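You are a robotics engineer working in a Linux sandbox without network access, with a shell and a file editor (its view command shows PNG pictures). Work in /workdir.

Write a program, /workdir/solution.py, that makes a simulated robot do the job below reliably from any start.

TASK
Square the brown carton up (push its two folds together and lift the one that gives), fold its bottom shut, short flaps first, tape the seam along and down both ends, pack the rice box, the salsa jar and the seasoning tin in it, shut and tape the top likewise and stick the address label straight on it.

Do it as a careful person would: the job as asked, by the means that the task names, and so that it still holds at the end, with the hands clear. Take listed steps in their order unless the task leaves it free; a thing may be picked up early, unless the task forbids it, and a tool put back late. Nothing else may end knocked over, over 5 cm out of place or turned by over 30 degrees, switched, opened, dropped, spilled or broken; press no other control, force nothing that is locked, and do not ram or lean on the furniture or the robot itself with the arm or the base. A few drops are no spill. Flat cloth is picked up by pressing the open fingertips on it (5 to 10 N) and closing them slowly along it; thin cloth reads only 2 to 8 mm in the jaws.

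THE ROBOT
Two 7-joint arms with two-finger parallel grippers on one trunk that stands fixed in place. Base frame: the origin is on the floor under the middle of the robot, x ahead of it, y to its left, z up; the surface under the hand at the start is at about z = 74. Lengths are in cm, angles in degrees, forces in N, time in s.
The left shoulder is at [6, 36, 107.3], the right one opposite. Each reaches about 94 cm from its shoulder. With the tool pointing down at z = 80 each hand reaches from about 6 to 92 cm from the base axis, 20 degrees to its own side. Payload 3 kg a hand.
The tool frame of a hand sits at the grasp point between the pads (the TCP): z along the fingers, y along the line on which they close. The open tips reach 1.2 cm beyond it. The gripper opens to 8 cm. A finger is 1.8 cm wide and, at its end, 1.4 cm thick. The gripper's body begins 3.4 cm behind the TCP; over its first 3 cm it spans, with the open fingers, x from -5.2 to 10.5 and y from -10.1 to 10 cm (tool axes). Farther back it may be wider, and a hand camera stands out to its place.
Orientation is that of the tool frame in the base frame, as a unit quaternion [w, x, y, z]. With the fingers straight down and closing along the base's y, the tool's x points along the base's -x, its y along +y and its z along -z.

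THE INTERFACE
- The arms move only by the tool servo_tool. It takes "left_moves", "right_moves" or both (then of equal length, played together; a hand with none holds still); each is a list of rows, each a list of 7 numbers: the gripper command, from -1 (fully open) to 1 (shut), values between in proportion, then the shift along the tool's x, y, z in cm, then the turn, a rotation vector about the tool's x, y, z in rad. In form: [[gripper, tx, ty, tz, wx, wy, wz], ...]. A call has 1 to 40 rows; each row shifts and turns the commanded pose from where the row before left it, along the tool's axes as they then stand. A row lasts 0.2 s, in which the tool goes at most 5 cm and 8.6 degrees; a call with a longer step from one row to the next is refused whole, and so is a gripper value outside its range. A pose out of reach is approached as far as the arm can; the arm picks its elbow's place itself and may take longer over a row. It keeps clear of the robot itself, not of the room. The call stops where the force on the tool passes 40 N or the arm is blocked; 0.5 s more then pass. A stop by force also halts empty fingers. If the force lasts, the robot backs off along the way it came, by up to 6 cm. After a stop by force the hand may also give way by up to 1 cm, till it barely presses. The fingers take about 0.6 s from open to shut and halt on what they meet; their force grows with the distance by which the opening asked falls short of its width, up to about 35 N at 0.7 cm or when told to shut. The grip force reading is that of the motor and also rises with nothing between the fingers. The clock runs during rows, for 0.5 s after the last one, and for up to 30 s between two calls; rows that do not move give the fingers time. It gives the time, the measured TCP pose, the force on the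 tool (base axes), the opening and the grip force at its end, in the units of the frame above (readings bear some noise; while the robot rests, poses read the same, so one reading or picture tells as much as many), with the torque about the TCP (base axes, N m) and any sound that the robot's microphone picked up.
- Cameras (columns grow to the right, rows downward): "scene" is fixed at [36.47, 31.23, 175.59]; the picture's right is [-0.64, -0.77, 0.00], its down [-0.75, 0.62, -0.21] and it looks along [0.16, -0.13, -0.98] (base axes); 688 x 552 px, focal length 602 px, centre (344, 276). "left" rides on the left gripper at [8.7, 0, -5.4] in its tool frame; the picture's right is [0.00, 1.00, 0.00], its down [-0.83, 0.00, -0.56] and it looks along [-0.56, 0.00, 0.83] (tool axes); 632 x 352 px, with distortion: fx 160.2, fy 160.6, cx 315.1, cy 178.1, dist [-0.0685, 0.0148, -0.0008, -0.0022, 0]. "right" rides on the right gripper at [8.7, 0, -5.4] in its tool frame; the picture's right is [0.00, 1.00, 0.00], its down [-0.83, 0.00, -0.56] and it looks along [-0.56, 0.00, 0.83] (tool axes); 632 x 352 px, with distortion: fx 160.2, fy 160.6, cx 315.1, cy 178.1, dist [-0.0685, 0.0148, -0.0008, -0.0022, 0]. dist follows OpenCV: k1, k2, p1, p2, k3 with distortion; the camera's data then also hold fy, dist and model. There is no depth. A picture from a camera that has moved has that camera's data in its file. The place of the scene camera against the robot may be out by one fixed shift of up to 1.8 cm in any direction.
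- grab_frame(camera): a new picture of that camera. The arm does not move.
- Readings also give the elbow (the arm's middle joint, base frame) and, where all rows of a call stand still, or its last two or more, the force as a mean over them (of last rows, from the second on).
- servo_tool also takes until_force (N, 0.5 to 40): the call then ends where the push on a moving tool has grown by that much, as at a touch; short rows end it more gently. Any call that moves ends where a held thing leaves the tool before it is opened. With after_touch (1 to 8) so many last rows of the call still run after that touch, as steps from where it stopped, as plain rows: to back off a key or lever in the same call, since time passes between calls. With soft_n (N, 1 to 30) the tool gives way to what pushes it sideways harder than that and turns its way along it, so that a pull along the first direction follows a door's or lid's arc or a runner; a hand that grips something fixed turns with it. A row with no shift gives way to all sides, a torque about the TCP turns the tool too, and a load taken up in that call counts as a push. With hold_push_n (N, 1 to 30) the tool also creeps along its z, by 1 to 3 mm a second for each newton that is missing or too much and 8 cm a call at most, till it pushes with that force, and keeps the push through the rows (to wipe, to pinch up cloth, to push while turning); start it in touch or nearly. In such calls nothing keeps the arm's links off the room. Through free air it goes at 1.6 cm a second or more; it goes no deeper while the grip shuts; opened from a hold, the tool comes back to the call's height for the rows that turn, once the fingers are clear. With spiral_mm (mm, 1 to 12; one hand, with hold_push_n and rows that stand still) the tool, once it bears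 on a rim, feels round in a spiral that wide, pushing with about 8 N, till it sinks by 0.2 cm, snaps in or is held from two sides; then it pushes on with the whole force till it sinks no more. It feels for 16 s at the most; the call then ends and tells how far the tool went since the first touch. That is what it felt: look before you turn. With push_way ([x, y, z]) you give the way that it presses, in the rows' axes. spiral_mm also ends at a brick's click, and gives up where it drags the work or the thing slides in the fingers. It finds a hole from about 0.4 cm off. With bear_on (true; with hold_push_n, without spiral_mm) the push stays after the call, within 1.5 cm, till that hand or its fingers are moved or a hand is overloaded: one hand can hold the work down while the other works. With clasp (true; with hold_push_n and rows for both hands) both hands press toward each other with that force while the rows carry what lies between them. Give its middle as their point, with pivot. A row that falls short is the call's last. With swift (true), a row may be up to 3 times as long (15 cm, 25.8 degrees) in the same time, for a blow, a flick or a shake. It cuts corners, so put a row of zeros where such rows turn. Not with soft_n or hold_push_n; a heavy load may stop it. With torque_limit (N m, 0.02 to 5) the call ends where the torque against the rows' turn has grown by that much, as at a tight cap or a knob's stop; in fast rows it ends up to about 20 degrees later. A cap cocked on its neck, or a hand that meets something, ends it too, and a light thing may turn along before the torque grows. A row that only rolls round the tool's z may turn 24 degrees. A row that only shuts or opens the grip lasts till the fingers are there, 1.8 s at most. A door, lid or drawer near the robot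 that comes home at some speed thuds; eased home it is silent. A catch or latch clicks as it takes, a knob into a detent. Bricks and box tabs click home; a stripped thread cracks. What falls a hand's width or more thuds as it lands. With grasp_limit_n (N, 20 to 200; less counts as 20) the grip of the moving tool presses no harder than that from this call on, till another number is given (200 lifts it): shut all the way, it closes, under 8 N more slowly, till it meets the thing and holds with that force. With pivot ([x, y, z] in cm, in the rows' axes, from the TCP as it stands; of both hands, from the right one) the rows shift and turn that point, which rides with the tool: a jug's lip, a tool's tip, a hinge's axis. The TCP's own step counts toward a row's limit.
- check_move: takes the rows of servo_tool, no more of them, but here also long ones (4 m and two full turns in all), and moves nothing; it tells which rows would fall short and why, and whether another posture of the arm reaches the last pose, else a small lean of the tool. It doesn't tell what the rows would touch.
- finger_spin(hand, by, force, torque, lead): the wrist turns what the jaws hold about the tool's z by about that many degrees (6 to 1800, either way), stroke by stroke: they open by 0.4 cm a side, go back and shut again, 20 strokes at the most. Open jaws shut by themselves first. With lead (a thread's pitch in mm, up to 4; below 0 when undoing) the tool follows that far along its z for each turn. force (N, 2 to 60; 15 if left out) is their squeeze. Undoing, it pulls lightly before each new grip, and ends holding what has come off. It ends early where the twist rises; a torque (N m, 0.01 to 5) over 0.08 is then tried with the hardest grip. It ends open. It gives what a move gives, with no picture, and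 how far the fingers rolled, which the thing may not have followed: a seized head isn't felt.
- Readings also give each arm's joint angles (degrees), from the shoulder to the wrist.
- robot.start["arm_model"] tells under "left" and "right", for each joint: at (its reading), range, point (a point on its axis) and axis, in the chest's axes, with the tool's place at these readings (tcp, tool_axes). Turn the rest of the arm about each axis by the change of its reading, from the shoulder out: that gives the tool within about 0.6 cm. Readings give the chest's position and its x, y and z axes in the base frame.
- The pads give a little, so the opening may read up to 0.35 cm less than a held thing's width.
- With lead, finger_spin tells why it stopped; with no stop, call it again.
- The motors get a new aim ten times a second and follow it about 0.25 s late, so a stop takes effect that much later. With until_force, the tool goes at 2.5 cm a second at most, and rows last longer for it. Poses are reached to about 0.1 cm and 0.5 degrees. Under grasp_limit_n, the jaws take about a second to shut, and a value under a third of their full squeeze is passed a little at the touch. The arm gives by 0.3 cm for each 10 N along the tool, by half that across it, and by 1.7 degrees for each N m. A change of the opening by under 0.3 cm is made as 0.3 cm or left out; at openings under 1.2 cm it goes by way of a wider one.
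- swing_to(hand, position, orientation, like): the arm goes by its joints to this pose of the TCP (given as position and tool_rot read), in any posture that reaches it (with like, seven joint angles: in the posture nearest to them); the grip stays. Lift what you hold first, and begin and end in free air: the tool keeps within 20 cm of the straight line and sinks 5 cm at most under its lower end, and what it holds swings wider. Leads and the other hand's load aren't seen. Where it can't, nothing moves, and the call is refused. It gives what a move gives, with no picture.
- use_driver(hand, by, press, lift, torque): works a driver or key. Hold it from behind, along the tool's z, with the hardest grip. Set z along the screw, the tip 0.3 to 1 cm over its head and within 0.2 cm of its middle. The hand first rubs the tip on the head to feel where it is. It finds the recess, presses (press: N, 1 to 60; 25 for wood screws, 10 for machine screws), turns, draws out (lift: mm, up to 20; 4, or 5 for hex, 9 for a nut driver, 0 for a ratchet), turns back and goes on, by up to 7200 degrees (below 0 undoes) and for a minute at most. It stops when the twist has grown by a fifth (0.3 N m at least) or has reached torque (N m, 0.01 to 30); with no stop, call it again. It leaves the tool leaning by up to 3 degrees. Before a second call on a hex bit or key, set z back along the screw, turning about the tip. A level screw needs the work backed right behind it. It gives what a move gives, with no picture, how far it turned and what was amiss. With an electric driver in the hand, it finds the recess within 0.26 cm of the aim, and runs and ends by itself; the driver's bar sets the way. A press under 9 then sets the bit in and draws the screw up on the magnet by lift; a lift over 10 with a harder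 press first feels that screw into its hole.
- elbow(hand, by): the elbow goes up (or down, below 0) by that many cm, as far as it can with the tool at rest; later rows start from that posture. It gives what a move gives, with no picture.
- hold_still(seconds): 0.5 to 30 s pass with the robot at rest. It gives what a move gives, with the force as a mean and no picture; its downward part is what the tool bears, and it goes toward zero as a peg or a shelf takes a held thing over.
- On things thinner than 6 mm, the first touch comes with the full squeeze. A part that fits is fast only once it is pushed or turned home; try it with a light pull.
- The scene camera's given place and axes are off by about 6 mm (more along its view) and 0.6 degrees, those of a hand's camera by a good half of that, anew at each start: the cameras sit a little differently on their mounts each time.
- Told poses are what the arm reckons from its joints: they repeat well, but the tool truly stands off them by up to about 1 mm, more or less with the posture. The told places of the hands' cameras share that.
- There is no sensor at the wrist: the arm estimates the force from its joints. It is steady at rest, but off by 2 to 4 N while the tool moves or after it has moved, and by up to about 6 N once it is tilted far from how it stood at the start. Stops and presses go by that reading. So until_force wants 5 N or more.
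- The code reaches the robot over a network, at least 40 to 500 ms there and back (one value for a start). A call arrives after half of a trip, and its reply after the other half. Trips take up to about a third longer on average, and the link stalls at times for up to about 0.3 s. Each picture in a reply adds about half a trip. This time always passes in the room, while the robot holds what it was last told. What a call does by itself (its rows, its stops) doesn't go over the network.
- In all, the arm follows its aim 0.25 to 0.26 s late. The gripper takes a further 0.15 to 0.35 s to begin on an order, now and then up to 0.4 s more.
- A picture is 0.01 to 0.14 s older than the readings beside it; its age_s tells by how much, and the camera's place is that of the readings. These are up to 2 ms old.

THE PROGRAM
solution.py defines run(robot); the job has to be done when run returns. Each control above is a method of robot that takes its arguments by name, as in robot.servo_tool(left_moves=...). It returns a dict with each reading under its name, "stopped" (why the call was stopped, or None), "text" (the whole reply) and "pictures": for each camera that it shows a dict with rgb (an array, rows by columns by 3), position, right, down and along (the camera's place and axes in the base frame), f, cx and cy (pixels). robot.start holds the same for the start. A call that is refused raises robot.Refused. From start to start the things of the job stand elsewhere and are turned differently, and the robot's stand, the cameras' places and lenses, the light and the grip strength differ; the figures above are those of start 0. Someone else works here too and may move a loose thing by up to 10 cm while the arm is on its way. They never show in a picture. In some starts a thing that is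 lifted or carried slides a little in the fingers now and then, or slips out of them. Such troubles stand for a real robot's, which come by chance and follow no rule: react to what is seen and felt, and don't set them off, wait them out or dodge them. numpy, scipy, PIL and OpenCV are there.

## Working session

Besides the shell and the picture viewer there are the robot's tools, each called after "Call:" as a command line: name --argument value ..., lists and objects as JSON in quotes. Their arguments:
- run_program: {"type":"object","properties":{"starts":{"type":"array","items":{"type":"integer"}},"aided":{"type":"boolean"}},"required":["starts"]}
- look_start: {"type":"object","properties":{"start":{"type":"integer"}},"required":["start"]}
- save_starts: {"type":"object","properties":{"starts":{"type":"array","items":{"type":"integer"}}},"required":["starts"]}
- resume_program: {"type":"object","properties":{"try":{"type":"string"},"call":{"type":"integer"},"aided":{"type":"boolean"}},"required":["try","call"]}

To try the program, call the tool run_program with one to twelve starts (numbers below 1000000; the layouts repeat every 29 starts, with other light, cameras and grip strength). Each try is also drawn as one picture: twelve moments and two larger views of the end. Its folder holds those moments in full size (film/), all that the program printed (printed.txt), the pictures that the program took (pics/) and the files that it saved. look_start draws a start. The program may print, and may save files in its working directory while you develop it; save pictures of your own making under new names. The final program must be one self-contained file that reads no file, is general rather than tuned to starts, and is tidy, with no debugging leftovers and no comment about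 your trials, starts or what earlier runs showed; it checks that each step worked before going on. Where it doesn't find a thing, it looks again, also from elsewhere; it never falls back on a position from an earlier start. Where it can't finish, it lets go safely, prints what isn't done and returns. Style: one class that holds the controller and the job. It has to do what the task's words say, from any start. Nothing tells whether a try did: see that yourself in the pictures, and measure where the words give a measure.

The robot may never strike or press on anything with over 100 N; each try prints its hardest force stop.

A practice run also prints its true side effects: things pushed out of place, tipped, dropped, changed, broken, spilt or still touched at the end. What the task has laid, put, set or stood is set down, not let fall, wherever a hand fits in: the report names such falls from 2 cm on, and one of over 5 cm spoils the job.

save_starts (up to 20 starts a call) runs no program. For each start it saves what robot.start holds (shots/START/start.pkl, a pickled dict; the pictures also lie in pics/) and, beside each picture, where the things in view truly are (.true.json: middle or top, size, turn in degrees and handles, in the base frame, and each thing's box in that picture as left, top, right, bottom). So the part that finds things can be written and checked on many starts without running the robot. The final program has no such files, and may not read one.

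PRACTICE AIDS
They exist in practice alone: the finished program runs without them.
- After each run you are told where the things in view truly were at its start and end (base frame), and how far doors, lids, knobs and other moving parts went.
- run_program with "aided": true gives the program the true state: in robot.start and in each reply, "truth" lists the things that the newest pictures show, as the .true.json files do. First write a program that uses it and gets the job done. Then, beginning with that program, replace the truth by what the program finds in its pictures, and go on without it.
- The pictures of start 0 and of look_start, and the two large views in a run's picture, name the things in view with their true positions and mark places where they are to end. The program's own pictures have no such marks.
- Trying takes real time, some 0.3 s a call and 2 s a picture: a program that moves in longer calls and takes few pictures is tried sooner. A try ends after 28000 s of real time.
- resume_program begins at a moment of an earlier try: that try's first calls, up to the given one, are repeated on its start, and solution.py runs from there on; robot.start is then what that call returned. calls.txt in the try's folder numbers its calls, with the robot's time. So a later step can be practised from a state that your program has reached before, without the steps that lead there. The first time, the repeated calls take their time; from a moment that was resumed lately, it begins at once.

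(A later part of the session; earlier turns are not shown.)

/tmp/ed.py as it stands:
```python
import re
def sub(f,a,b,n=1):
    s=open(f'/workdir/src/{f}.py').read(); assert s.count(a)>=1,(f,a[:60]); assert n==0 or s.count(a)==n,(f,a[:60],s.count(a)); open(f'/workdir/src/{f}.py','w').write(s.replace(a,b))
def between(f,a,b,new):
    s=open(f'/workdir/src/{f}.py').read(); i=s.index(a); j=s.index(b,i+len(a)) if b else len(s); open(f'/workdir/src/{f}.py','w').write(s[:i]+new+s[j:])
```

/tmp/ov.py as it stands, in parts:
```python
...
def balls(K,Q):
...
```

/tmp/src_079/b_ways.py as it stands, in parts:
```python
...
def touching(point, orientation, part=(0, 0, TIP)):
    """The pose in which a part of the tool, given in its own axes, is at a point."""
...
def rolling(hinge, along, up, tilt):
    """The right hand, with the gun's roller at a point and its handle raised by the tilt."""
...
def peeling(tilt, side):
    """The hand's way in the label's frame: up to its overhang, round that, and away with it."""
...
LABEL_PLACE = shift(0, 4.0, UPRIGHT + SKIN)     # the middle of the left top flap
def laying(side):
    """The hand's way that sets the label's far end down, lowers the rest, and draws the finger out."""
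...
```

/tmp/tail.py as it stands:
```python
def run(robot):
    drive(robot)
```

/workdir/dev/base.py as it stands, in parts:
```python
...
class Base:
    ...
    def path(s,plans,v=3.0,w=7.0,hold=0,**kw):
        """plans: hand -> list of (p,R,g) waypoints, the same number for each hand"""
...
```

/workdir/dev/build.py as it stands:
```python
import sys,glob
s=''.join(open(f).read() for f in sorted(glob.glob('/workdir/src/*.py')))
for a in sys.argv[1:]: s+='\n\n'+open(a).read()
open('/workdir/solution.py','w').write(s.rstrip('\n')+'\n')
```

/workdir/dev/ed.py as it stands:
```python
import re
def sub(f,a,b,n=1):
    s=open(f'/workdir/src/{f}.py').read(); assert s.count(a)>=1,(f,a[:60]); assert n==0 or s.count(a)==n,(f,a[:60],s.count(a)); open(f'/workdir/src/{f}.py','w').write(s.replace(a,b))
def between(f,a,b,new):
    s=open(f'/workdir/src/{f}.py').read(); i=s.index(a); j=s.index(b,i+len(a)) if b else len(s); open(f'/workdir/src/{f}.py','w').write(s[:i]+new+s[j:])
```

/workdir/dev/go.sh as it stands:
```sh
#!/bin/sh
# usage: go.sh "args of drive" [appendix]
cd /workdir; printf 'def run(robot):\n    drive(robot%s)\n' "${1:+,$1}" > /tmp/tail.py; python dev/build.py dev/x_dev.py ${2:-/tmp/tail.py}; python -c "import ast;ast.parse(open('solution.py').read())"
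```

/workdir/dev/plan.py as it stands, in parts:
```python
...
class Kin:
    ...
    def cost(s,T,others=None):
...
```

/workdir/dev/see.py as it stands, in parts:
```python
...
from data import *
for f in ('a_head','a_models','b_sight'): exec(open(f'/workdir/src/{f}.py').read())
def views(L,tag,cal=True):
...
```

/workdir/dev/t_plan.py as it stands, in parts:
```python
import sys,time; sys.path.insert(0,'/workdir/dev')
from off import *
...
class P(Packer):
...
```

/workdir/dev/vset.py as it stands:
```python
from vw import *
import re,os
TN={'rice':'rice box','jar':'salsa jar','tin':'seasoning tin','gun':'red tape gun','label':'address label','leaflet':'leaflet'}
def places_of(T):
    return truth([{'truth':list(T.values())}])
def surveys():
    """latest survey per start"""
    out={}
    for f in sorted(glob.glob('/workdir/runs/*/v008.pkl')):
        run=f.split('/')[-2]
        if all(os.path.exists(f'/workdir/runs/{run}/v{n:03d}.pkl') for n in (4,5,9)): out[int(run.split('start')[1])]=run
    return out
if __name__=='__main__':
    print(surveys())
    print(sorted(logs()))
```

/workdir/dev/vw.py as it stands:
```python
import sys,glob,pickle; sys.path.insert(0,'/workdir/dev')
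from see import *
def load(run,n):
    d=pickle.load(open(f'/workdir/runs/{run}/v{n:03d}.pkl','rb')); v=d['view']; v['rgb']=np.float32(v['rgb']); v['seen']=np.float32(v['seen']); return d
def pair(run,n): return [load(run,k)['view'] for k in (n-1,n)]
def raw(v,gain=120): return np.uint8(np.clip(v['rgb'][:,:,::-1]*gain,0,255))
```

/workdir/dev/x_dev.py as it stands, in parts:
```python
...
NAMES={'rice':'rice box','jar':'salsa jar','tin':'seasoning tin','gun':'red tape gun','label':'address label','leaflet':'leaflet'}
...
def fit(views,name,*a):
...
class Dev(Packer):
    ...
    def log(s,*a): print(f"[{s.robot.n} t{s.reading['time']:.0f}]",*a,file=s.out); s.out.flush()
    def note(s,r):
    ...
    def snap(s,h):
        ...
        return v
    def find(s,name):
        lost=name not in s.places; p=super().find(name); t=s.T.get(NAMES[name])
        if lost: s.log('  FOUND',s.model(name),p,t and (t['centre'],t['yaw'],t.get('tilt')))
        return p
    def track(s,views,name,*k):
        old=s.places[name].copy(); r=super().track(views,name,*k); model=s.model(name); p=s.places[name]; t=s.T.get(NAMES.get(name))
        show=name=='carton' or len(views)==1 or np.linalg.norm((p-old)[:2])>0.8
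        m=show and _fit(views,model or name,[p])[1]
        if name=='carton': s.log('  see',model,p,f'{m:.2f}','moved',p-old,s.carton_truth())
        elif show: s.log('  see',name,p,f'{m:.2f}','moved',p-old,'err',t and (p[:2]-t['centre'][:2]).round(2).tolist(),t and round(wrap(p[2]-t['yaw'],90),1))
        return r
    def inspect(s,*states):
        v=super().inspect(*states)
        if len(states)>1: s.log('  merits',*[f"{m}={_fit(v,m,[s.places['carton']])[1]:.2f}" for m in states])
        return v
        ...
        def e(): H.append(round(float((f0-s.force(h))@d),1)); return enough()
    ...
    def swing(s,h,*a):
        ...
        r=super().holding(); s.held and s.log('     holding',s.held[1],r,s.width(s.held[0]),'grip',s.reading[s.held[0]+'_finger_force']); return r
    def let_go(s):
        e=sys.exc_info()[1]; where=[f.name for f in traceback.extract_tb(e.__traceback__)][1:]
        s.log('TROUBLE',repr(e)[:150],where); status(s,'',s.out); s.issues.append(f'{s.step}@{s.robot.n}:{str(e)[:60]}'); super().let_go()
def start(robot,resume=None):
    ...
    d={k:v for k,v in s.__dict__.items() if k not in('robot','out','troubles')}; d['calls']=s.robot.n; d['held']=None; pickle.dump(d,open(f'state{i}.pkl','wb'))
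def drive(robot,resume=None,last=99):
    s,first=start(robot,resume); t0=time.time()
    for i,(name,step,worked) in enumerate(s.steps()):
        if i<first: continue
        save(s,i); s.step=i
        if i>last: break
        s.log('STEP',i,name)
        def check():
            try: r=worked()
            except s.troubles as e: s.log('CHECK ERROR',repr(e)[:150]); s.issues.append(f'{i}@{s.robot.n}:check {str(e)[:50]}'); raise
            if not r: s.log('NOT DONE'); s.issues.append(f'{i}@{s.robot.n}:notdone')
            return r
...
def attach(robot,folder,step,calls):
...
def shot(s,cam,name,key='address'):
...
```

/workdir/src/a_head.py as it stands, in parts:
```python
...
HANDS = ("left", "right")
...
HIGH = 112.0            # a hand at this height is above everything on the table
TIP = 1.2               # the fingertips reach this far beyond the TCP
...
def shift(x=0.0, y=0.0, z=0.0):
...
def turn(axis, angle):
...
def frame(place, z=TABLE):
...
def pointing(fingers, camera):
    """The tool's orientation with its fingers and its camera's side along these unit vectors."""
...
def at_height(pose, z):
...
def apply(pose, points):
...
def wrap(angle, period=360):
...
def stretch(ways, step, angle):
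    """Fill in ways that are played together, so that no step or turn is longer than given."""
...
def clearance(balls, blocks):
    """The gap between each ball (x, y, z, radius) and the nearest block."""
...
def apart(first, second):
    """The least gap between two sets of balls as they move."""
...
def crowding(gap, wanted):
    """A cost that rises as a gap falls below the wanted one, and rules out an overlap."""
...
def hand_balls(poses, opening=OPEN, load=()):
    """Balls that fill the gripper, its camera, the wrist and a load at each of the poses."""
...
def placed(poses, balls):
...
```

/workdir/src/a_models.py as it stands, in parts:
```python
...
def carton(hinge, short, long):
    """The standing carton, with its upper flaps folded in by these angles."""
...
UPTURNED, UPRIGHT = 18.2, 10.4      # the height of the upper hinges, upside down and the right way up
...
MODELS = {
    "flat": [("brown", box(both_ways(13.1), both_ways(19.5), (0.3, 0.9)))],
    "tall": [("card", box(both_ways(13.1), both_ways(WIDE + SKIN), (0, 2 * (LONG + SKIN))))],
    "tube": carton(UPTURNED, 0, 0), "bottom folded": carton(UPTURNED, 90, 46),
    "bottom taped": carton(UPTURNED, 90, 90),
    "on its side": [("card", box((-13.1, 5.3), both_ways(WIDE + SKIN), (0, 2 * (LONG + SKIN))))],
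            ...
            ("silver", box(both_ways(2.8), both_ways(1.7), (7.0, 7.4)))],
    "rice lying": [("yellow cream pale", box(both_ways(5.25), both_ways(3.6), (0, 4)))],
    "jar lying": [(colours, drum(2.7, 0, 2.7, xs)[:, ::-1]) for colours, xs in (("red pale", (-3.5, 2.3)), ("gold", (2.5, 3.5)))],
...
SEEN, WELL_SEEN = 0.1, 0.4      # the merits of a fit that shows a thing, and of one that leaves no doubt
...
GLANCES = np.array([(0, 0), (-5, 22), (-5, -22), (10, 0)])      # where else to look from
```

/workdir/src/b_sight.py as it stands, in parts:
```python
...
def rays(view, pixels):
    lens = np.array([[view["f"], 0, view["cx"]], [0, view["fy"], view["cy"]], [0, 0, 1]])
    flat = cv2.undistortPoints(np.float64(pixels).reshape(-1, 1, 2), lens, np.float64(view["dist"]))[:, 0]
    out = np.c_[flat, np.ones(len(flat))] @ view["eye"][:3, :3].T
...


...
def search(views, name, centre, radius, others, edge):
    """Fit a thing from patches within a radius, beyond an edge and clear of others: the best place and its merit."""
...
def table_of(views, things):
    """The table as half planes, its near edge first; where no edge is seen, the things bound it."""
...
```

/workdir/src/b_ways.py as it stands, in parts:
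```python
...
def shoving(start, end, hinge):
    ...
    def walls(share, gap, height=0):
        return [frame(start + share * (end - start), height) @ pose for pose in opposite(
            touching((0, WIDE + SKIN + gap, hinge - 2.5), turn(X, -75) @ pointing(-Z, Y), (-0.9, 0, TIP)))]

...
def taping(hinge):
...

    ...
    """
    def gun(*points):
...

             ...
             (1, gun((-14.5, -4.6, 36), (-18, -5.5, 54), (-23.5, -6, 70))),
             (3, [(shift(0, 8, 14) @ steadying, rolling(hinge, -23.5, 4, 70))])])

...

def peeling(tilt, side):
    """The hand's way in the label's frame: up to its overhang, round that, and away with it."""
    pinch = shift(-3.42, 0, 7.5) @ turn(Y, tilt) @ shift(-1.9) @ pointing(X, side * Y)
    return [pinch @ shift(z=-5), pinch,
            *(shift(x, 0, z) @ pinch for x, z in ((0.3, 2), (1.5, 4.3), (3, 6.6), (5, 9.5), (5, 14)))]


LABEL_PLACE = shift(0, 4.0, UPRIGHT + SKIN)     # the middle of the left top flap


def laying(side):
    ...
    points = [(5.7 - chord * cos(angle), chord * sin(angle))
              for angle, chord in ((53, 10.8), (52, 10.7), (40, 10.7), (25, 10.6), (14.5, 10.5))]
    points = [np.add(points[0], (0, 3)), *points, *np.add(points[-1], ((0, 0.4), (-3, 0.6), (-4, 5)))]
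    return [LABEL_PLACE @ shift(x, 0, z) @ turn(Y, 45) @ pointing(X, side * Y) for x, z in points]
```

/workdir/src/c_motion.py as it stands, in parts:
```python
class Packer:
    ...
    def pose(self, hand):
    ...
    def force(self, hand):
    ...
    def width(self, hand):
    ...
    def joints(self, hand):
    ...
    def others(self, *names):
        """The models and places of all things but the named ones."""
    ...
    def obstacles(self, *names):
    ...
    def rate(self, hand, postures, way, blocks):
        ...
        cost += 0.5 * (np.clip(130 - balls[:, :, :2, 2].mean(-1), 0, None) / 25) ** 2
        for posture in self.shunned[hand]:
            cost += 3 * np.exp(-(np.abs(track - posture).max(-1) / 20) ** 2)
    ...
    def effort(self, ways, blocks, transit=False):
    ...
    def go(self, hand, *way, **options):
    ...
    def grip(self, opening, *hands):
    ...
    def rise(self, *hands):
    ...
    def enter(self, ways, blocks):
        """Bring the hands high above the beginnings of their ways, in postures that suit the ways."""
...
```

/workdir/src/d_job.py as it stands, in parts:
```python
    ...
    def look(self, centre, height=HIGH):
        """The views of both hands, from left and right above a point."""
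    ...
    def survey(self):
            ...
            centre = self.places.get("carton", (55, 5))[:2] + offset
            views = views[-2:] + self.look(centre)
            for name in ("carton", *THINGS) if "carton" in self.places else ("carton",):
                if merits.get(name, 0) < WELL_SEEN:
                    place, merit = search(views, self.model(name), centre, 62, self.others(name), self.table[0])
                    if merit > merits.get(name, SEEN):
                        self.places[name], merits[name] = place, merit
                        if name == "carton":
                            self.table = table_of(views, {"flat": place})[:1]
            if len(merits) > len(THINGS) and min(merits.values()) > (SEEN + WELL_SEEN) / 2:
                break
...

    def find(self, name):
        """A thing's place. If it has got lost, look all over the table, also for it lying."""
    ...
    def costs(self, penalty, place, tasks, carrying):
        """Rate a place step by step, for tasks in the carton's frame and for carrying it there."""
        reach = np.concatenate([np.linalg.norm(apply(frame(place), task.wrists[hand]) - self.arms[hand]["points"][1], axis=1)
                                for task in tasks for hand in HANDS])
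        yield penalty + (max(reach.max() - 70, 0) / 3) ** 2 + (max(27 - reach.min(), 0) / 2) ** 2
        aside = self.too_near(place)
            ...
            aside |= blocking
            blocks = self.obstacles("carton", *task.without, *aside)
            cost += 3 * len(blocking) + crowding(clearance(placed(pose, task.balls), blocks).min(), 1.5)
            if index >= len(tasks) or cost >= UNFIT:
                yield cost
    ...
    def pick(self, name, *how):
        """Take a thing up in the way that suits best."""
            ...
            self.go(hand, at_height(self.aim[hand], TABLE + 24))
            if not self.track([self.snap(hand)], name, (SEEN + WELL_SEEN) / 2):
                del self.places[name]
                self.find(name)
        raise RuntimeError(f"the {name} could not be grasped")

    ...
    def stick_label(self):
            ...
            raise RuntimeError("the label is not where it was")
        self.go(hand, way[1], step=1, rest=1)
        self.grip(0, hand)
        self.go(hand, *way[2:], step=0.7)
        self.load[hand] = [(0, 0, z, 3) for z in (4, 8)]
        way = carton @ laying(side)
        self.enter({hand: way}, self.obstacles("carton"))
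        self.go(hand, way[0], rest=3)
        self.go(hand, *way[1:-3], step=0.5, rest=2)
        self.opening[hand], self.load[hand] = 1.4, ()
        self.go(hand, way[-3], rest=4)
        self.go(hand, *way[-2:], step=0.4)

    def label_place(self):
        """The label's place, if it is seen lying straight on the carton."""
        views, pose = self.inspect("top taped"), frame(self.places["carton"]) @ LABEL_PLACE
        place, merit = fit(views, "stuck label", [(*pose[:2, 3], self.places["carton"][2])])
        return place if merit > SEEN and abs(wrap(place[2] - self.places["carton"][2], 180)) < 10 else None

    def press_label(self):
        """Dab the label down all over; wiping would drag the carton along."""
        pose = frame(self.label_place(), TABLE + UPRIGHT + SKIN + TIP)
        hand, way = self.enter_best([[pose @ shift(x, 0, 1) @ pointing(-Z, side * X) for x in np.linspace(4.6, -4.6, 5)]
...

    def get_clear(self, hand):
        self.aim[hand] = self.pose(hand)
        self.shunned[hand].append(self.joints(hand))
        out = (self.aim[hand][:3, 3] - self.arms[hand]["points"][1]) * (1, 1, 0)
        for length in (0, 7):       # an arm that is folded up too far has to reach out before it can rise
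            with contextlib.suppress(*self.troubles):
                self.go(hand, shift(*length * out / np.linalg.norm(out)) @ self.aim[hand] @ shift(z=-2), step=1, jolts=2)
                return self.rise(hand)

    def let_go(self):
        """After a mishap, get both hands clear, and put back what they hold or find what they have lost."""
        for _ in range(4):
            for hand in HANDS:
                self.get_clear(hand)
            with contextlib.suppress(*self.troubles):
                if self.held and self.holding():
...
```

View /tmp/m.png

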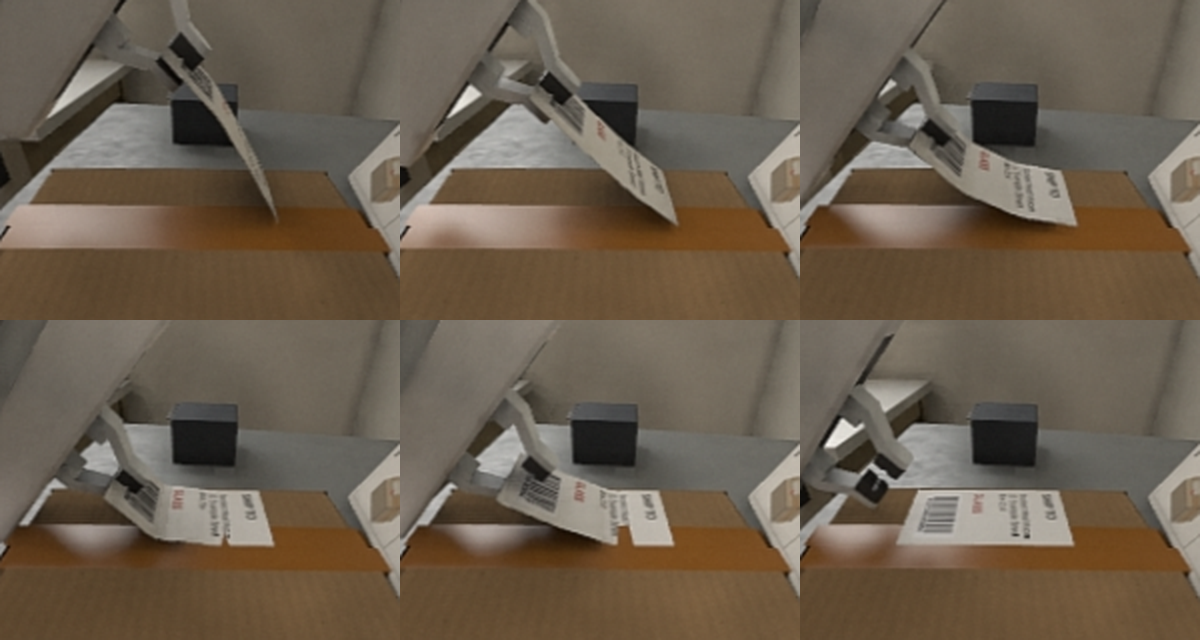

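```bash
cd /workdir; cat > /tmp/t.py <<'E'
import sys; sys.path.insert(0,'/workdir/dev')
from t_why import *
s=P(0); R=[]
for side in (1,-1):
  H=hand_balls(np.array(laying(side)[4:8]),1.4)
  for yaw,tilt,roll in itertools.product((-30,-15,0,15,30,45),(30,40,50,60),range(0,360,30)):
    p=LABEL_PLACE@touching((4.3,-1.5,0),turn(Z,yaw)@turn(X,tilt)@pointing(-Z,Y)@turn(Z,roll))
    B=hand_balls([p,shift(z=3)@p],0); low=(B[0,:18,2]-B[0,:18,3]).min()-UPRIGHT
    g=min(apart(B[i:i+1].repeat(4,0),H) for i in (0,1))
    R.append((round(g,1),side,yaw,tilt,roll,round(low,1)))
for side in (1,-1):
  best=[r for r in sorted(R,reverse=True) if r[1]==side and r[5]>0.7]; seen=set()
  for r in best:
    if (r[2],r[3]) in seen: continue
    seen.add((r[2],r[3])); p=LABEL_PLACE@touching((4.3,-1.5,0),turn(Z,r[2])@turn(X,r[3])@pointing(-Z,Y)@turn(Z,r[4]))
    if r[0]>2: print(r,[round(s.effort({'right':[frame(c)@p]},[])) for c in ((54,15,8),(49,17,16),(64,13,0),(57,-26,12),(66,0,0))])
E
dev/py /tmp/t.py | sed 's/np.float64//g'
```

```text
((3.6), 1, 45, 30, 150, (1.2)) [0, 0, 20, 0, 1]
((3.0), 1, 30, 30, 150, (1.2)) [0, 0, 4, 0, 0]
((2.5), 1, 15, 30, 150, (1.2)) [0, 0, 0, 0, 0]
((3.6), -1, 45, 30, 150, (1.2)) [0, 0, 20, 0, 1]
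((3.0), -1, 30, 30, 150, (1.2)) [0, 0, 4, 0, 0]
((2.5), -1, 15, 30, 150, (1.2)) [0, 0, 0, 0, 0]
```

```bash
cd /workdir; cat > /tmp/x.py <<'E'
def run(robot):
    s=attach(robot,'079_start45',15,442); h='left'; s.opening[h]=4.6
    L=frame((49.3,59.9,3.6)); s.places['label']=np.array((49.3,59.9,3.6))
    def tell(tag,F=L):
        s.note(s.robot.grab_frame(camera='left')); t=s.T['address label']; P=np.linalg.inv(F)
        print(tag,'tcp',(P@s.pose(h))[:3,3].round(2).tolist(),'F',s.force(h),'w',s.width(h),'label',apply(P,[t['centre']])[0].round(1).tolist(),t['tilt'],t['foot_top_z'])
    s.QUIET=True
    way=L@peeling(45,-1); s.aim[h]=way[1]
    s.grip(0,h); tell(0)
    s.go(h,*way[2:],step=0.7); tell('peeled')
    C=frame(s.places['carton']); way=C@laying(-1); F=C@LABEL_PLACE
    R=F@shift(0,-17,3)@turn(X,80)@pointing(-Z,Y); s.enter({'right':[R]},s.obstacles()); s.go('right',R)
    s.load[h] = [(0, 0, z, 3) for z in (4, 8)]
    s.enter({h:way},s.obstacles('carton'))
    s.go(h, way[0], rest=3); tell(0,F); shot(s,'right','r0','xxx')
    s.go(h, *way[1:-3], step=0.5, rest=2); tell(5,F); shot(s,'right','r1','xxx')
    s.opening[h]=1.4
    s.go(h, way[-3], rest=4); tell(6,F); shot(s,'right','r2','xxx')
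    for i,p in enumerate(stretch({h:way[-3:-1]},1.1,9)[h][1:]):
        s.go(h,p,step=0.4); tell(7,F); shot(s,'right',f'r{3+i}','xxx')
    s.go(h,way[-1],step=0.4); tell(8,F)
E
dev/go.sh "" /tmp/x.py
```

```text
(no output)
```

Call:
resume_program --try "079_start45" --call 442 --aided true

```text
start 45: the program ran to its end; ended at 951 s after 31 calls; force stops 0; side effects: none; picture: runs/081_start45/film.png
truly, at the start (base frame, cm): brown carton middle [47.7, 20.5, 74.2], turned -71.0 degrees; rice box middle [40.8, 40.0, 77.6], turned 87.0 degrees; brown carton inside top [43.4, 19.0, 82.3], turned -71.0 degrees; salsa jar middle [34.3, -12.4, 77.5], turned -68.0 degrees; seasoning tin middle [51.6, 47.2, 77.7], turned 13.0 degrees; address label middle [49.3, 59.9, 81.5], turned -87.0 degrees; brown carton back bottom flap middle [44.2, 2.4, 75.1], turned to 0.0 degrees (shut 90.0, open 0.0); brown carton back wall middle [52.8, 5.3, 75.1], turned to 178.0 degrees (shut 90.0, open 0.0); brown carton back top flap middle [61.5, 8.3, 75.1], turned to 0.0 degrees (shut 90.0, open 0.0); label feeder middle [51.9, 60.0, 77.7], turned -87.0 degrees; brown carton front bottom flap middle [39.0, 17.5, 74.2], turned to 0.0 degrees (shut 90.0, open 0.0); red tape gun middle [58.2, -17.8, 76.9], turned 32.0 degrees; brown carton left wall middle [46.5, 23.8, 74.8], turned to 2.0 degrees (shut 90.0, open 0.0); brown carton left bottom flap middle [38.3, 20.9, 74.8], turned to 0.0 degrees (shut 90.0, open 0.0); brown carton left top flap middle [54.8, 26.6, 74.8], turned to 0.0 degrees (shut 90.0, open 0.0); brown carton front top flap middle [56.3, 23.4, 74.2], turned to 0.0 degrees (shut 90.0, open 0.0)
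truly, at the end (base frame, cm): brown carton middle [54.3, 23.3, 79.2], turned 7.0 degrees; address label middle [55.3, 19.1, 84.5], turned -82.0 degrees; brown carton left top flap middle [48.1, 14.4, 83.9], turned to 89.9 degrees (shut 90.0, open 0.0); brown carton back wall middle [57.0, 7.1, 79.2], turned to 92.3 degrees (shut 90.0, open 0.0); brown carton back top flap middle [56.5, 11.2, 84.3], turned to 90.1 degrees (shut 90.0, open 0.0); brown carton front top flap middle [54.9, 19.2, 84.3], turned to 90.2 degrees (shut 90.0, open 0.0); brown carton left wall middle [44.1, 13.7, 79.2], turned to 87.7 degrees (shut 90.0, open 0.0); brown carton right top flap middle [63.3, 16.0, 83.9], turned to 89.9 degrees (shut 90.0, open 0.0); brown carton right wall middle [67.3, 16.7, 79.2], turned to 87.7 degrees (shut 90.0, open 0.0); red tape gun middle [58.0, -17.7, 76.9], turned 32.0 degrees; leaflet middle [85.8, 24.6, 87.3], turned -88.0 degrees
truly, parts that move: brown carton back bottom flap turns from 90 (shut) to 0 (open) degrees: 0 at the start, 0 to 0 on the way, 0 at the end; brown carton back wall turns from 90 (shut) to 0 (open) degrees: 178 at the start, 92.3 to 178 on the way, 92.3 at the end; brown carton back top flap turns from 90 (shut) to 0 (open) degrees: 0 at the start, 0 to 90.1 on the way, 90.1 at the end; brown carton front bottom flap turns from 90 (shut) to 0 (open) degrees: 0 at the start, 0 to 0 on the way, 0 at the end; brown carton left wall turns from 90 (shut) to 0 (open) degrees: 2 at the start, 2 to 87.7 on the way, 87.7 at the end; brown carton left bottom flap turns from 90 (shut) to 0 (open) degrees: 0 at the start, 0 to 0 on the way, 0 at the end; brown carton left top flap turns from 90 (shut) to 0 (open) degrees: 0 at the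 start, 0 to 90 on the way, 89.9 at the end; brown carton front top flap turns from 90 (shut) to 0 (open) degrees: 0 at the start, 0 to 90.3 on the way, 90.2 at the end
0 tcp [-4.55, -0.25, 9.7] F [-0.8 -2.7 24.1] w 0.1 label [0.4, -0.0, 8.7] 0 [81.5, 83.9]
peeled tcp [0.35, -0.36, 22.76] F [1.9 0.8 0.6] w 0.02 label [3.4, -0.1, 18.5] 55 [88.0, 97.1]
[451 t925]      swing left [  44.  -21.  -22.  143.  -65.   30. -191.] off 2.0
0 tcp [-0.83, 0.04, 11.61] F [0.8 0.8 1.2] w 0.02 label [2.4, 0.4, 7.2] 56 [87.2, 96.3]
r0
5 tcp [-4.48, 0.01, 2.57] F [-2.3  1.7  2.3] w 0.02 label [0.5, 0.4, 1.4] 2 [84.4, 87.3]
r1
6 tcp [-4.49, 0.04, 3.0] F [-0.1  1.   1.6] w 1.44 label [0.1, 0.4, 1.2] 8 [84.4, 87.2]
r2
7 tcp [-5.47, -0.06, 3.07] F [ 1.6 -0.7  2.2] w 1.44 label [-0.1, 0.4, 1.0] 12 [84.4, 86.8]
r3
7 tcp [-6.48, 0.02, 3.12] F [2.4 1.7 1.5] w 1.44 label [-0.3, 0.5, -0.0] 0 [84.4, 84.6]
r4
7 tcp [-7.46, 0.01, 3.2] F [0.  1.4 0.7] w 1.44 label [-0.3, 0.5, -0.0] 0 [84.4, 84.6]
r5
8 tcp [-8.47, 0.07, 7.61] F [1.1 0.9 0.9] w 1.44 label [-0.3, 0.5, -0.0] 0 [84.4, 84.6]
```

```bash
cd /workdir; cat > /tmp/t.py <<'E'
import sys; sys.path.insert(0,'/workdir/dev')
from vset import *
from multiprocessing import Pool
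cv2.setNumThreads(1)
S=surveys()
def job(s):
    run=S[s]; d=load(run,9); P={**{('flat' if k=='carton' else k):v for k,v in load(run,13 if os.path.exists(f'/workdir/runs/{run}/v013.pkl') else 9)['places'].items()},**places_of(d['T'])}; V=pair(run,5)+pair(run,9)
    P={k:v for k,v in P.items() if k in MODELS}; f={'flat':P['flat']}
    E=[table_of(V[2:],P)[0],table_of(V[2:],f)[0],table_of(V,f)[0]]
    return s,[(round(np.degrees(np.arctan2(*e[1::-1]))%360),round(e@(*P['flat'][:2],1))) for e in E]
for s,r in Pool(2).map(job,S):
    if np.ptp(r,axis=0).max()>1: print(s,r)
E
dev/py /tmp/t.py
```

```text
12 [(180, -26), (179, -26), (181, -26)]
15 [(136, -17), (179, -43), (179, -43)]
8 [(180, -14), (179, -14), (180, -24)]
44 [(134, -17), (179, -43), (179, -43)]
```

```bash
cd /workdir; cat > /tmp/e.py <<'E'
from ed import *
sub('d_job','''                        if name == "carton":
                            self.table = table_of(views, {"flat": place})[:1]
''','')
sub('d_job','''            views = views[-2:] + self.look(centre)
''','''            views = views[-2:] + self.look(centre)
            if len(merits) == 1:
                self.table = table_of(views[-2:], self.others())[:1]
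''')
sub('b_ways','turn(X, -75) @ pointing(-Z, Y), (-0.9, 0, TIP)))]','turn(X, -75) @ pointing(-Z, -Y), (0.9, 0, TIP)))]')
sub('b_ways','''(3, [(shift(0, 8, 14) @ steadying, rolling(hinge, -23.5, 4, 70))])])''',
'''(3, [(shift(0, 8, 14) @ steadying, rolling(hinge, -23.5, 4, 70)),
                  (shift(0, 12, 14) @ steadying, shift(y=-8) @ rolling(hinge, -4, 13, 62))])])''')
between('b_ways','def peeling(','LABEL_PLACE =','''def peeling(tilt, side):
    """The hand's way in the label's frame: up to its overhang, round that, up with it as it shuts, and away."""
    def hand(back, down=0):
        return shift(-2, 0, 7.5) @ turn(Y, tilt) @ shift(-3 - back, 0, -down) @ pointing(X, side * Y)

    return [hand(5, 1.05), hand(0, 1.05),
            *(shift(x, 0, z) @ hand(0) for x, z in ((0, 0), (0.3, 2), (1.3, 4), (2.7, 6.3), (4.5, 9), (4.5, 13)))]


''')
sub('b_ways','((53, 10.8), (52, 10.7), (40, 10.7), (25, 10.6), (14.5, 10.5))','((53, 10.8), (52, 10.6), (40, 10.5), (25, 10.2), (15.5, 9.8))')
sub('b_ways','((0, 0.4), (-3, 0.6), (-4, 5))','((0, 0.4), (-3.4, 0.6), (-4.4, 5))')
between('d_job','''        self.go(hand, way[1], step=1, rest=1)
        self.grip(0, hand)''','    def label_place(','''        self.go(hand, way[1], step=1, rest=1)
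        self.grip(1.4, hand)
        self.go(hand, way[2], step=0.4)
        self.grip(0, hand)
        self.go(hand, *way[3:], step=0.7)
        self.load[hand] = [(0, 0, z, 3) for z in (4, 8)]
        way = carton @ laying(side)
        self.enter({hand: way}, self.obstacles("carton"))
        self.load[hand] = ()
        for _ in range(3):      # it may cling to the finger rather than to the carton
            self.grip(0, hand)
            self.go(hand, way[0], rest=3)
            self.go(hand, *way[1:-3], step=0.4, rest=5)
            self.opening[hand] = 1.4
            self.go(hand, way[-3], rest=4)
            self.go(hand, *way[-2:], step=0.4)
            self.go(hand, shift(z=12) @ way[-1], rest=1)
            if self.label_place([self.snap(hand)]) is not None:
                return

''')
between('d_job','    def label_place(','    def press_label(','''    def label_place(self, views=None):
        """The label's place, if it is seen lying straight on the carton."""
        views = views or self.inspect("top taped")
        place = self.places["carton"]
        found, merit = fit(views, "stuck label", [(*(frame(place) @ LABEL_PLACE)[:2, 3], place[2])])
        return found if merit > SEEN and abs(wrap(found[2] - place[2], 180)) < 10 else None

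''')
sub('c_motion','''        for posture in self.shunned[hand]:''','''        cost += (np.clip(15 - track[..., 5], 0, None) / 12) ** 2        # a straight wrist spins round
        cost[:, [0, -1]] += (np.clip(np.abs(track[:, [0, -1], 4]) - 115, 0, None) / 8) ** 2     # a twisted one cannot swing
        for posture in self.shunned[hand]:''')
sub('d_job','''            blocks = self.obstacles("carton", *task.without, *aside)
            cost += 3 * len(blocking) + crowding(clearance(placed(pose, task.balls), blocks).min(), 1.5)
''','''            balls, blocks = placed(pose, task.balls), self.obstacles("carton", *task.without, *aside)
            cost += 3 * len(blocking) + crowding(clearance(balls, blocks).min(), 1.5)
            cost += crowding((np.linalg.norm(balls[:, :2] - shoulders[:, None, :2], axis=-1) - balls[:, 3]).min() - 11, 4)
''')
sub('d_job','''        reach = np.concatenate([np.linalg.norm(apply(frame(place), task.wrists[hand]) - self.arms[hand]["points"][1], axis=1)
                                for task in tasks for hand in HANDS])
''','''        shoulders = np.array([self.arms[hand]["points"][1] for hand in HANDS])
        reach = np.concatenate([np.linalg.norm(apply(frame(place), task.wrists[hand]) - shoulder, axis=1)
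                                for task in tasks for hand, shoulder in zip(HANDS, shoulders)])
''')
between('d_job','    def get_clear(','    def let_go(','''    def get_clear(self, hand):
        """Back off and rise. An arm that is folded up has to reach out before it can rise or swing."""
        self.aim[hand] = self.pose(hand)
        self.shunned[hand].append(self.joints(hand))
        out = (self.aim[hand][:3, 3] - self.arms[hand]["points"][1]) * (1, 1, 0)
        for length in (0, 7):
            with contextlib.suppress(*self.troubles):
                self.go(hand, shift(*length * out / np.linalg.norm(out)) @ self.aim[hand] @ shift(z=-2), step=1, jolts=2)
                self.rise(hand)
                if self.aim[hand][0, 3] < 33:
                    above = at_height(self.aim[hand], HIGH + 8)
                    self.go(hand, above, shift(42 - above[0, 3]) @ above)
                return

''')
E
dev/py /tmp/e.py; W=200 dev/lg 079_start29 9 | grep -v 'heard\|swing\|^ l ' | awk 'NR>0' | sed -n '1,200p' | grep -n '' | sed -n '1,44p' | cut -d: -f2-
```

```text
[309 t607] STEP 9 pack the rice
[309 t607] chose ['left', ([-1. , 0. , 0. , 1.2, 0. , 6.6]), (4.0), (6.4)] 0s
[314 t618] mv l [40.5 57. 88.3] F[0.6 1.3 -2.5] w6.4
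[315 t618] see rice [39.6 56.7 17.8] 0.95 moved [0.3 0. 0.8] err [0.06, -0.04] -0.2
[316 t619] mv l [40.8 57. 83.3] F[0. 0.1 -1.] w6.4
[317 t619] see rice [39.6 56.6 17.8] 0.95 moved [-0. -0. 0.] err [0.05, -0.08] -0.2
[318 t621] mv l [40.7 57. 80.5] F[0.2 -0.2 1.2] w6.4
[319 t623] mv l [40.7 57. 80.5] F[0.1 -0.1 1.6] w3.99
[320 t625] >> stopped in row 3 (left hand): the held thing left the tool; the commanded pose is now the measured one
[320 t625] mv l [40.8 57.1 82.5] F[-0.2 1.8 -1.9] w2.99
[320 t625] TROUBLE RuntimeError('stopped in row 3 (left hand): the held thing left the tool; the commanded pose is now the measured one') ['pack', 'pick', 'go', 'move', 'move']
[323 t629] holding rice False 0.0 grip 19.2
[327 t632] FOUND rice lying [39.4 58.2 20.] ([39.7, 56.7, 77.6], 18.0, 0)
[331 t634] see spread [51.3 14.1 6.3] 0.84 moved [-0.1 -0.1 0.] [50.8, 22.2, 79.2] yaw 6.0 tilt 90 baB90 baT-19 baW90 frB90 frT-19 leB90 leT-42 leW90 riB90 riT-40 riW90
[331 t634] filling 0
[331 t634] NOT DONE
[331 t634] chose ['left', ([1. , -0. , 0. , -1.8, 0. , 3.4]), (7.2), 8.0] 0s
[338 t648] mv l [37.6 57.6 85.1] F[1.2 1.1 0.7] w7.97
[339 t648] see rice [39.4 56.2 9.3] 0.73 moved [0.2 -2.1 -10.4] err [-0.26, -0.55] -8.7
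[341 t650] see rice [38.6 56.2 2.2] 0.72 moved [-0.9 0.1 -7.1] err [-1.12, -0.47] -15.8
[341 t650] chose ['left', ([1. , -0. , 0. , -1.8, 0. , 3.4]), (7.2), 8.0] 0s
[347 t657] mv l [36.8 56.2 85.1] F[-0.1 1.8 1.4] w7.97
[348 t657] see rice [39.4 57.5 24.9] 0.74 moved [0.8 1.2 22.7] err [-0.34, 0.78] 6.9
[350 t658] see rice [39. 56.8 35.3] 0.72 moved [-0.3 -0.7 10.4] err [-0.67, 0.13] 17.3
[350 t658] chose ['left', ([-1. , 0. , 0. , 1.8, 0. , 3.4]), (7.2), 8.0] 0s
[360 t672] mv l [40.5 57.8 85.2] F[0.2 2.8 0.1] w7.97
[361 t672] see rice [39.7 57.3 10.4] 0.75 moved [0.7 0.5 -24.9] err [-0.02, 0.59] -7.6
[362 t674] mv l [41.5 57.6 80.2] F[0.2 1. 1.1] w7.97
[363 t674] see rice [40.2 55.8 20.8] 0.81 moved [0.5 -1.5 10.4] err [0.46, -0.91] 2.8
[365 t676] see rice [39.9 56.3 29.3] 0.71 moved [-0.2 0.5 8.5] err [0.22, -0.43] 11.3
[365 t676] chose ['left', ([-1. , 0. , 0. , 1.8, 0. , 3.4]), (7.2), 8.0] 0s
[372 t684] mv l [41.5 57.1 85.1] F[0.7 0.3 -0.8] w7.97
[373 t684] see rice [39.7 57.1 9.3] 0.75 moved [-0.2 0.9 -20.] err [-0.01, 0.44] -8.7
[374 t686] mv l [41.5 57.4 80.2] F[1.5 1.2 0.1] w7.97
[375 t686] see rice [40.3 55.8 18.1] 0.81 moved [0.6 -1.3 8.8] err [0.58, -0.9] 0.1
[377 t688] see rice [40. 56.3 25.2] 0.71 moved [-0.3 0.5 7.1] err [0.28, -0.37] 7.2
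[377 t688] TROUBLE RuntimeError('there is no room for it within reach') ['pack', 'pick', 'choose', 'choose']
[384 t695] see spread [51.4 14.1 5.7] 0.84 moved [0.1 0. -0.5] [50.8, 22.2, 79.2] yaw 6.0 tilt 90 baB90 baT-19 baW90 frB90 frT-19 leB90 leT-42 leW90 riB90 riT-40 riW90
[384 t695] see rice [39.4 58.1 20.] 0.61 moved [-0.6 1.8 -5.2] err [-0.34, 1.38] 2.0
[384 t695] filling 0
[384 t695] NOT DONE
[384 t695] chose ['left', ([1. , -0. , 0. , -1.8, 0. , 3.4]), (7.2), 8.0] 0s
[391 t709] mv l [37.7 57.5 85.2] F[-0.3 0.8 0.2] w7.97
[392 t709] see rice [39.6 56.2 9.6] 0.74 moved [0.2 -1.9 -10.4] err [-0.13, -0.52] -8.4
```

```bash
cd /workdir; cat > /tmp/e.py <<'E'
from ed import *
between('d_job','    def find(self, name):','    def inspect(','''    def identify(self, views, name, centre, radius):
        """Look for a thing that may have fallen over, and tell whether the views show it."""
        found = {model: search(views, model, centre, radius, self.others(name), self.table[0])
                 for model in MODELS if model.startswith(name)}
        model = max(found, key=lambda each: found[each][1] + 0.05 * (each == name))
        self.places.pop(name, None)
        if found[model][1] > (SEEN + WELL_SEEN) / 2:
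            self.places[name], self.fallen[name] = found[model][0], model
        return name in self.places

    def find(self, name):
        """A thing's place; if it has got lost, look all over the table."""
        centres = self.places["carton"][:2] + GLANCES
        if name in self.places or any(self.identify(self.look(centre, HIGH + 4), name, centre, 62) for centre in centres):
            return self.places[name]
        raise RuntimeError(f"the {name} is lost")

''')
sub('d_job','''            if not self.track([self.snap(hand)], name, (SEEN + WELL_SEEN) / 2):
                del self.places[name]
                self.find(name)
''','''            self.identify([self.snap(hand)], name, self.places[name], 22)
            self.find(name)
''')
sub('a_models','"rice lying": [("yellow cream pale",','"rice lying": [("yellow cream",')
E
dev/py /tmp/e.py; python - <<'E'
s=open('/workdir/dev/x_dev.py').read()
s=s.replace("def drive(robot,resume=None,last=99):\n    s,first=start(robot,resume); t0=time.time()","def drive(robot,resume=None,last=99,hook=None):\n    s,first=start(robot,resume); t0=time.time(); hook and hook(s)")
a=s.index("    def find(s,name):"); b=s.index("    def track(s,")
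s=s[:a]+'''    def identify(s,views,name,*a):
        r=super().identify(views,name,*a); t=s.T.get(NAMES[name])
        s.log('  IDENT',name,r and (s.model(name),s.places[name]),r and [round(float(search(views,m,*a,s.others(name),s.table[0])[1]),2) for m in MODELS if m.startswith(name)],t and (t['centre'],t['yaw'],t.get('tilt')))
        return r
'''+s[b:]
open('/workdir/dev/x_dev.py','w').write(s)
E
cat > /tmp/x.py <<'E'
def topple(s):
    for name,axis in (('rice',X),('jar',Y),('tin',X)):
        h=s.pick(name,HANDS).hand; s.go(h,shift(z=8)@s.aim[h]); s.go(h,s.aim[h]@turn(axis,50),shift(z=-5)@s.aim[h]@turn(axis,50),rest=2)
        s.grip(8,h); s.held=None; s.load[h]=(); s.go(h,shift(z=6)@s.aim[h]@turn(axis,-50)); s.find(name)
def run(robot):
    drive(robot,('079_start30',9),12,topple)
E
dev/go.sh "" /tmp/x.py; grep STEP runs/079_start30/log.txt | cut -c1-40 | tr '\n' ' '
```

```text
[0 t0] STEP 0 find the things [13 t26] STEP 1 square the carton up [71 t175] STEP 2 stand it on its top [86 t212] STEP 3 fold its bottom [102 t249] STEP 4 tape its bottom [183 t396] STEP 5 put the tape gun back [183 t396] STEP 6 turn it on its side [200 t439] STEP 7 turn it upright [216 t480] STEP 8 spread its top flaps [230 t512] STEP 9 pack the rice [259 t560] STEP 10 pack the jar [286 t607] STEP 11 pack the tin [315 t655] STEP 12 fold its top [332 t698] STEP 13 tape its top [412 t844] STEP 14 put the tape gun back [412 t844] STEP 15 lay the label on it [437 t892] STEP 16 press the label down 
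```

Call:
resume_program --try "079_start30" --call 230 --aided true

```text
start 30: the program ran to its end; ended at 747 s after 146 calls; force stops 0; side effects: parcel salsa was dropped, not set down; parcel spice was dropped, not set down; salsa jar was let fall 85 cm into its place; seasoning tin was let fall 15 cm into its place; picture: runs/082_start30/film.png
truly, at the start (base frame, cm): brown carton middle [42.4, 21.8, 74.2], turned -10.0 degrees; rice box middle [46.9, 48.3, 77.6], turned 131.0 degrees; brown carton inside top [41.6, 17.4, 82.3], turned -10.0 degrees; salsa jar middle [30.0, 1.6, 77.5], turned -140.0 degrees; seasoning tin middle [38.2, 55.1, 77.7], turned -91.0 degrees; address label middle [61.8, 52.5, 81.5], turned -94.0 degrees; brown carton back bottom flap middle [56.5, 10.0, 75.1], turned to 0.0 degrees (shut 90.0, open 0.0); brown carton right bottom flap middle [60.0, 9.7, 74.5], turned to -0.0 degrees (shut 90.0, open 0.0); brown carton back wall middle [58.1, 19.0, 75.1], turned to 178.0 degrees (shut 90.0, open 0.0); brown carton left top flap middle [40.4, 31.0, 74.8], turned to 0.0 degrees (shut 90.0, open 0.0); brown carton front top flap middle [44.0, 30.7, 74.2], turned to 0.0 degrees (shut 90.0, open 0.0); brown carton back top flap middle [59.7, 27.9, 75.1], turned to 0.0 degrees (shut 90.0, open 0.0); brown carton front bottom flap middle [40.8, 12.8, 74.2], turned to 0.0 degrees (shut 90.0, open 0.0); red tape gun middle [54.2, -11.0, 76.9], turned 21.0 degrees; leaflet middle [83.3, 19.6, 87.3], turned -93.0 degrees; brown carton left bottom flap middle [37.4, 13.8, 74.8], turned to 0.0 degrees (shut 90.0, open 0.0)
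truly, at the end (base frame, cm): brown carton middle [52.7, 23.9, 79.2], turned 6.0 degrees; rice box middle [58.2, 17.8, 78.3], turned 98.0 degrees; brown carton inside top [53.6, 15.8, 74.8], turned 6.0 degrees; seasoning tin middle [37.7, 63.7, 76.8], turned 122.0 degrees; address label middle [61.8, 52.5, 81.5], turned -94.0 degrees; brown carton front top flap middle [52.5, 25.2, 88.2], turned to -18.6 degrees (shut 90.0, open 0.0); brown carton back top flap middle [55.2, 6.4, 88.2], turned to -18.5 degrees (shut 90.0, open 0.0); brown carton left top flap middle [39.6, 14.1, 87.0], turned to -41.5 degrees (shut 90.0, open 0.0); red tape gun middle [54.3, -10.8, 76.9], turned 21.0 degrees; brown carton back wall middle [55.1, 7.7, 79.2], turned to 92.3 degrees (shut 90.0, open 0.0); brown carton right top flap middle [68.1, 17.5, 87.0], turned to -40.6 degrees (shut 90.0, open 0.0); brown carton left wall middle [42.3, 14.5, 79.2], turned to 87.7 degrees (shut 90.0, open 0.0); brown carton front bottom flap middle [53.1, 19.8, 74.2], turned to 90.2 degrees (shut 90.0, open 0.0); brown carton right wall middle [65.5, 17.1, 79.2], turned to 87.7 degrees (shut 90.0, open 0.0); label feeder middle [64.4, 52.3, 77.7], turned -94.0 degrees; brown carton back bottom flap middle [54.6, 11.7, 74.2], turned to 90.0 degrees (shut 90.0, open 0.0)
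truly, parts that move: brown carton back bottom flap turns from 90 (shut) to 0 (open) degrees: 0 at the start, 0 to 90.3 on the way, 90 at the end; brown carton right bottom flap turns from 90 (shut) to 0 (open) degrees: -0 at the start, -0 to 162.6 on the way, 89.9 at the end; brown carton back wall turns from 90 (shut) to 0 (open) degrees: 178 at the start, 45 to 178 on the way, 92.3 at the end; brown carton left top flap turns from 90 (shut) to 0 (open) degrees: 0 at the start, -82.5 to 0.1 on the way, -41.5 at the end; brown carton front top flap turns from 90 (shut) to 0 (open) degrees: 0 at the start, -42.1 to 12.3 on the way, -18.6 at the end; brown carton back top flap turns from 90 (shut) to 0 (open) degrees: 0 at the start, -42.1 to 11.7 on the way, -18.5 at the end; brown carton front bottom flap turns from 90 (shut) to 0 (open) degrees: 0 at the start, 0 to 90.3 on the way, 90.2 at the end; brown carton left bottom flap turns from 90 (shut) to 0 (open) degrees: 0 at the start, 0 to 162.2 on the way, 89.9 at the end
FAILED 10 pack the jar there is no room for it within reach
10@322:there is no room for it within reach | 10@332:notdone | 10@332:there is no room for it within reach | 10@340:notdone | 10@340:there is no room for it within reach | 10@348:notdone | 10@348:there is no room for it within reach | 10@356:notdone
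```

```bash
cd /workdir; grep -v 'mv \|swing\|^ l \|merits' runs/082_start30/log.txt | sed 's/  */ /g; s/np.float64//g; s/array//g' | cut -c1-190 | head -44
```

```text
[230 t513] chose ['left', ([-1. , 0. , 0. , 1.2, 0. , 6.6]), (4.0), (6.4)] 0s
[237 t523] see rice [ 50. 66. 130.5] 0.95 moved [-0.1 -0.1 2.6] err [-0.04, -0.01] -0.5
[239 t525] see rice [ 50. 66. 130.1] 0.94 moved [ 0. 0. -0.4] err [-0.0, -0.0] -0.9
[246 t541] >> heard: thud 
[252 t549] IDENT rice ('rice', ([ 49.9, 67.7, 144.1])) [0.57, 0.35] ([49.8, 67.7, 77.6], 144.0, 0)
[252 t549] chose ['left', ([-1. , 0. , 0. , 0. , 0. , 6.4]), (5.4), (7.800000000000001)] 0s
[258 t559] see jar [30. 1.6 0. ] 0.70 moved [ 0.4 -0.1 0. ] err [0.04, -0.03] -40.0
[260 t561] see jar [30. 1.5 0. ] 0.73 moved [-0. -0. 0.] err [-0.0, -0.07] -40.0
[267 t575] >> heard: thud, thud 
[273 t582] IDENT jar ('jar', ([108.8, 21.6, 0. ])) [0.46, 0.38] ([21.4, 0.7, 7.2], -91.0, 90)
[273 t582] chose ['left', ([-1. , 0. , 0. , 0. , 0. , 6.8]), (3.4), (5.8)] 0s
[280 t596] see tin [38.2 55.1 87.9] 0.67 moved [ 0. -0.1 -1.5] err [0.03, -0.02] -1.1
[282 t598] see tin [38.2 55.1 88.9] 0.69 moved [-0. 0. 1.] err [0.03, 0.03] -0.1
[289 t612] >> heard: thud 
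[295 t620] IDENT tin ('tin on edge', ([ 38.1, 63.4, 109.8])) [0.06, 0.71, 0.77] ([37.7, 63.7, 76.8], 122.0, 90)
[295 t620] STEP 9 pack the rice
[295 t620] chose ['left', ([-1. , 0. , 0. , 1.2, 0. , 6.6]), (4.0), (6.4)] 0s
[301 t632] see rice [ 49.8 67.6 144. ] 0.94 moved [-0.1 -0.1 -0.1] err [-0.02, -0.06] -0.0
[303 t634] see rice [ 49.8 67.6 144.4] 0.93 moved [-0. 0. 0.4] err [-0.05, -0.06] 0.4
[311 t650] holding rice True 4.0 grip 27.0
[322 t668] see spread [53.8 15.7 7.2] 0.87 moved [0. 0. 0.3] [52.7, 23.9, 79.2] yaw 6.0 tilt 90 baB90 baT-18 baW92 frB90 frT-19 leB90 leT-42 leW88 riB90 riT-41 riW88
[322 t668] filling 59
[322 t668] STEP 10 pack the jar
[322 t668] TROUBLE RuntimeError('there is no room for it within reach') ['pack', 'set_aside', 'choose', 'choose']
[332 t682] see spread [53.8 15.5 7.2] 0.87 moved [ 0. -0.1 0. ] [52.7, 23.9, 79.2] yaw 6.0 tilt 90 baB90 baT-18 baW92 frB90 frT-19 leB90 leT-42 leW88 riB90 riT-41 riW88
[332 t682] see jar [108.6 23.3 0. ] 0.46 moved [0.1 1.6 0. ] err [87.16, 22.56] 1.0
[332 t682] filling 56
[332 t682] NOT DONE
[332 t682] TROUBLE RuntimeError('there is no room for it within reach') ['pack', 'set_aside', 'choose', 'choose']
[340 t693] see spread [53.8 15.7 7.2] 0.87 moved [0. 0.1 0. ] [52.7, 23.9, 79.2] yaw 6.0 tilt 90 baB90 baT-18 baW92 frB90 frT-19 leB90 leT-42 leW88 riB90 riT-41 riW88
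[340 t693] see jar [107.7 22.8 0. ] 0.46 moved [-0.9 -0.4 0. ] err [86.26, 22.11] 1.0
[340 t693] filling 56
[340 t693] NOT DONE
[340 t693] TROUBLE RuntimeError('there is no room for it within reach') ['pack', 'set_aside', 'choose', 'choose']
[348 t704] see spread [53.8 15.7 7.2] 0.87 moved [0. 0. 0.] [52.7, 23.9, 79.2] yaw 6.0 tilt 90 baB90 baT-18 baW92 frB90 frT-19 leB90 leT-42 leW88 riB90 riT-41 riW88
[348 t704] see jar [107.9 24.5 0. ] 0.46 moved [0.3 1.7 0. ] err [86.53, 23.82] 1.0
[348 t704] filling 54
[348 t704] NOT DONE
[348 t704] TROUBLE RuntimeError('there is no room for it within reach') ['pack', 'set_aside', 'choose', 'choose']
[356 t716] see spread [53.8 15.7 7.3] 0.87 moved [0. 0. 0.1] [52.7, 23.9, 79.2] yaw 6.0 tilt 90 baB90 baT-18 baW92 frB90 frT-19 leB90 leT-42 leW88 riB90 riT-41 riW88
[356 t716] filling 56
[356 t716] NOT DONE
[356 t716] TROUBLE RuntimeError('there is no room for it within reach') ['pack', 'set_aside', 'choose', 'choose']
[366 t730] see spread [53.8 15.7 7.3] 0.87 moved [ 0. -0. 0.] [52.7, 23.9, 79.2] yaw 6.0 tilt 90 baB90 baT-18 baW92 frB90 frT-19 leB90 leT-42 leW88 riB90 riT-41 riW88
```

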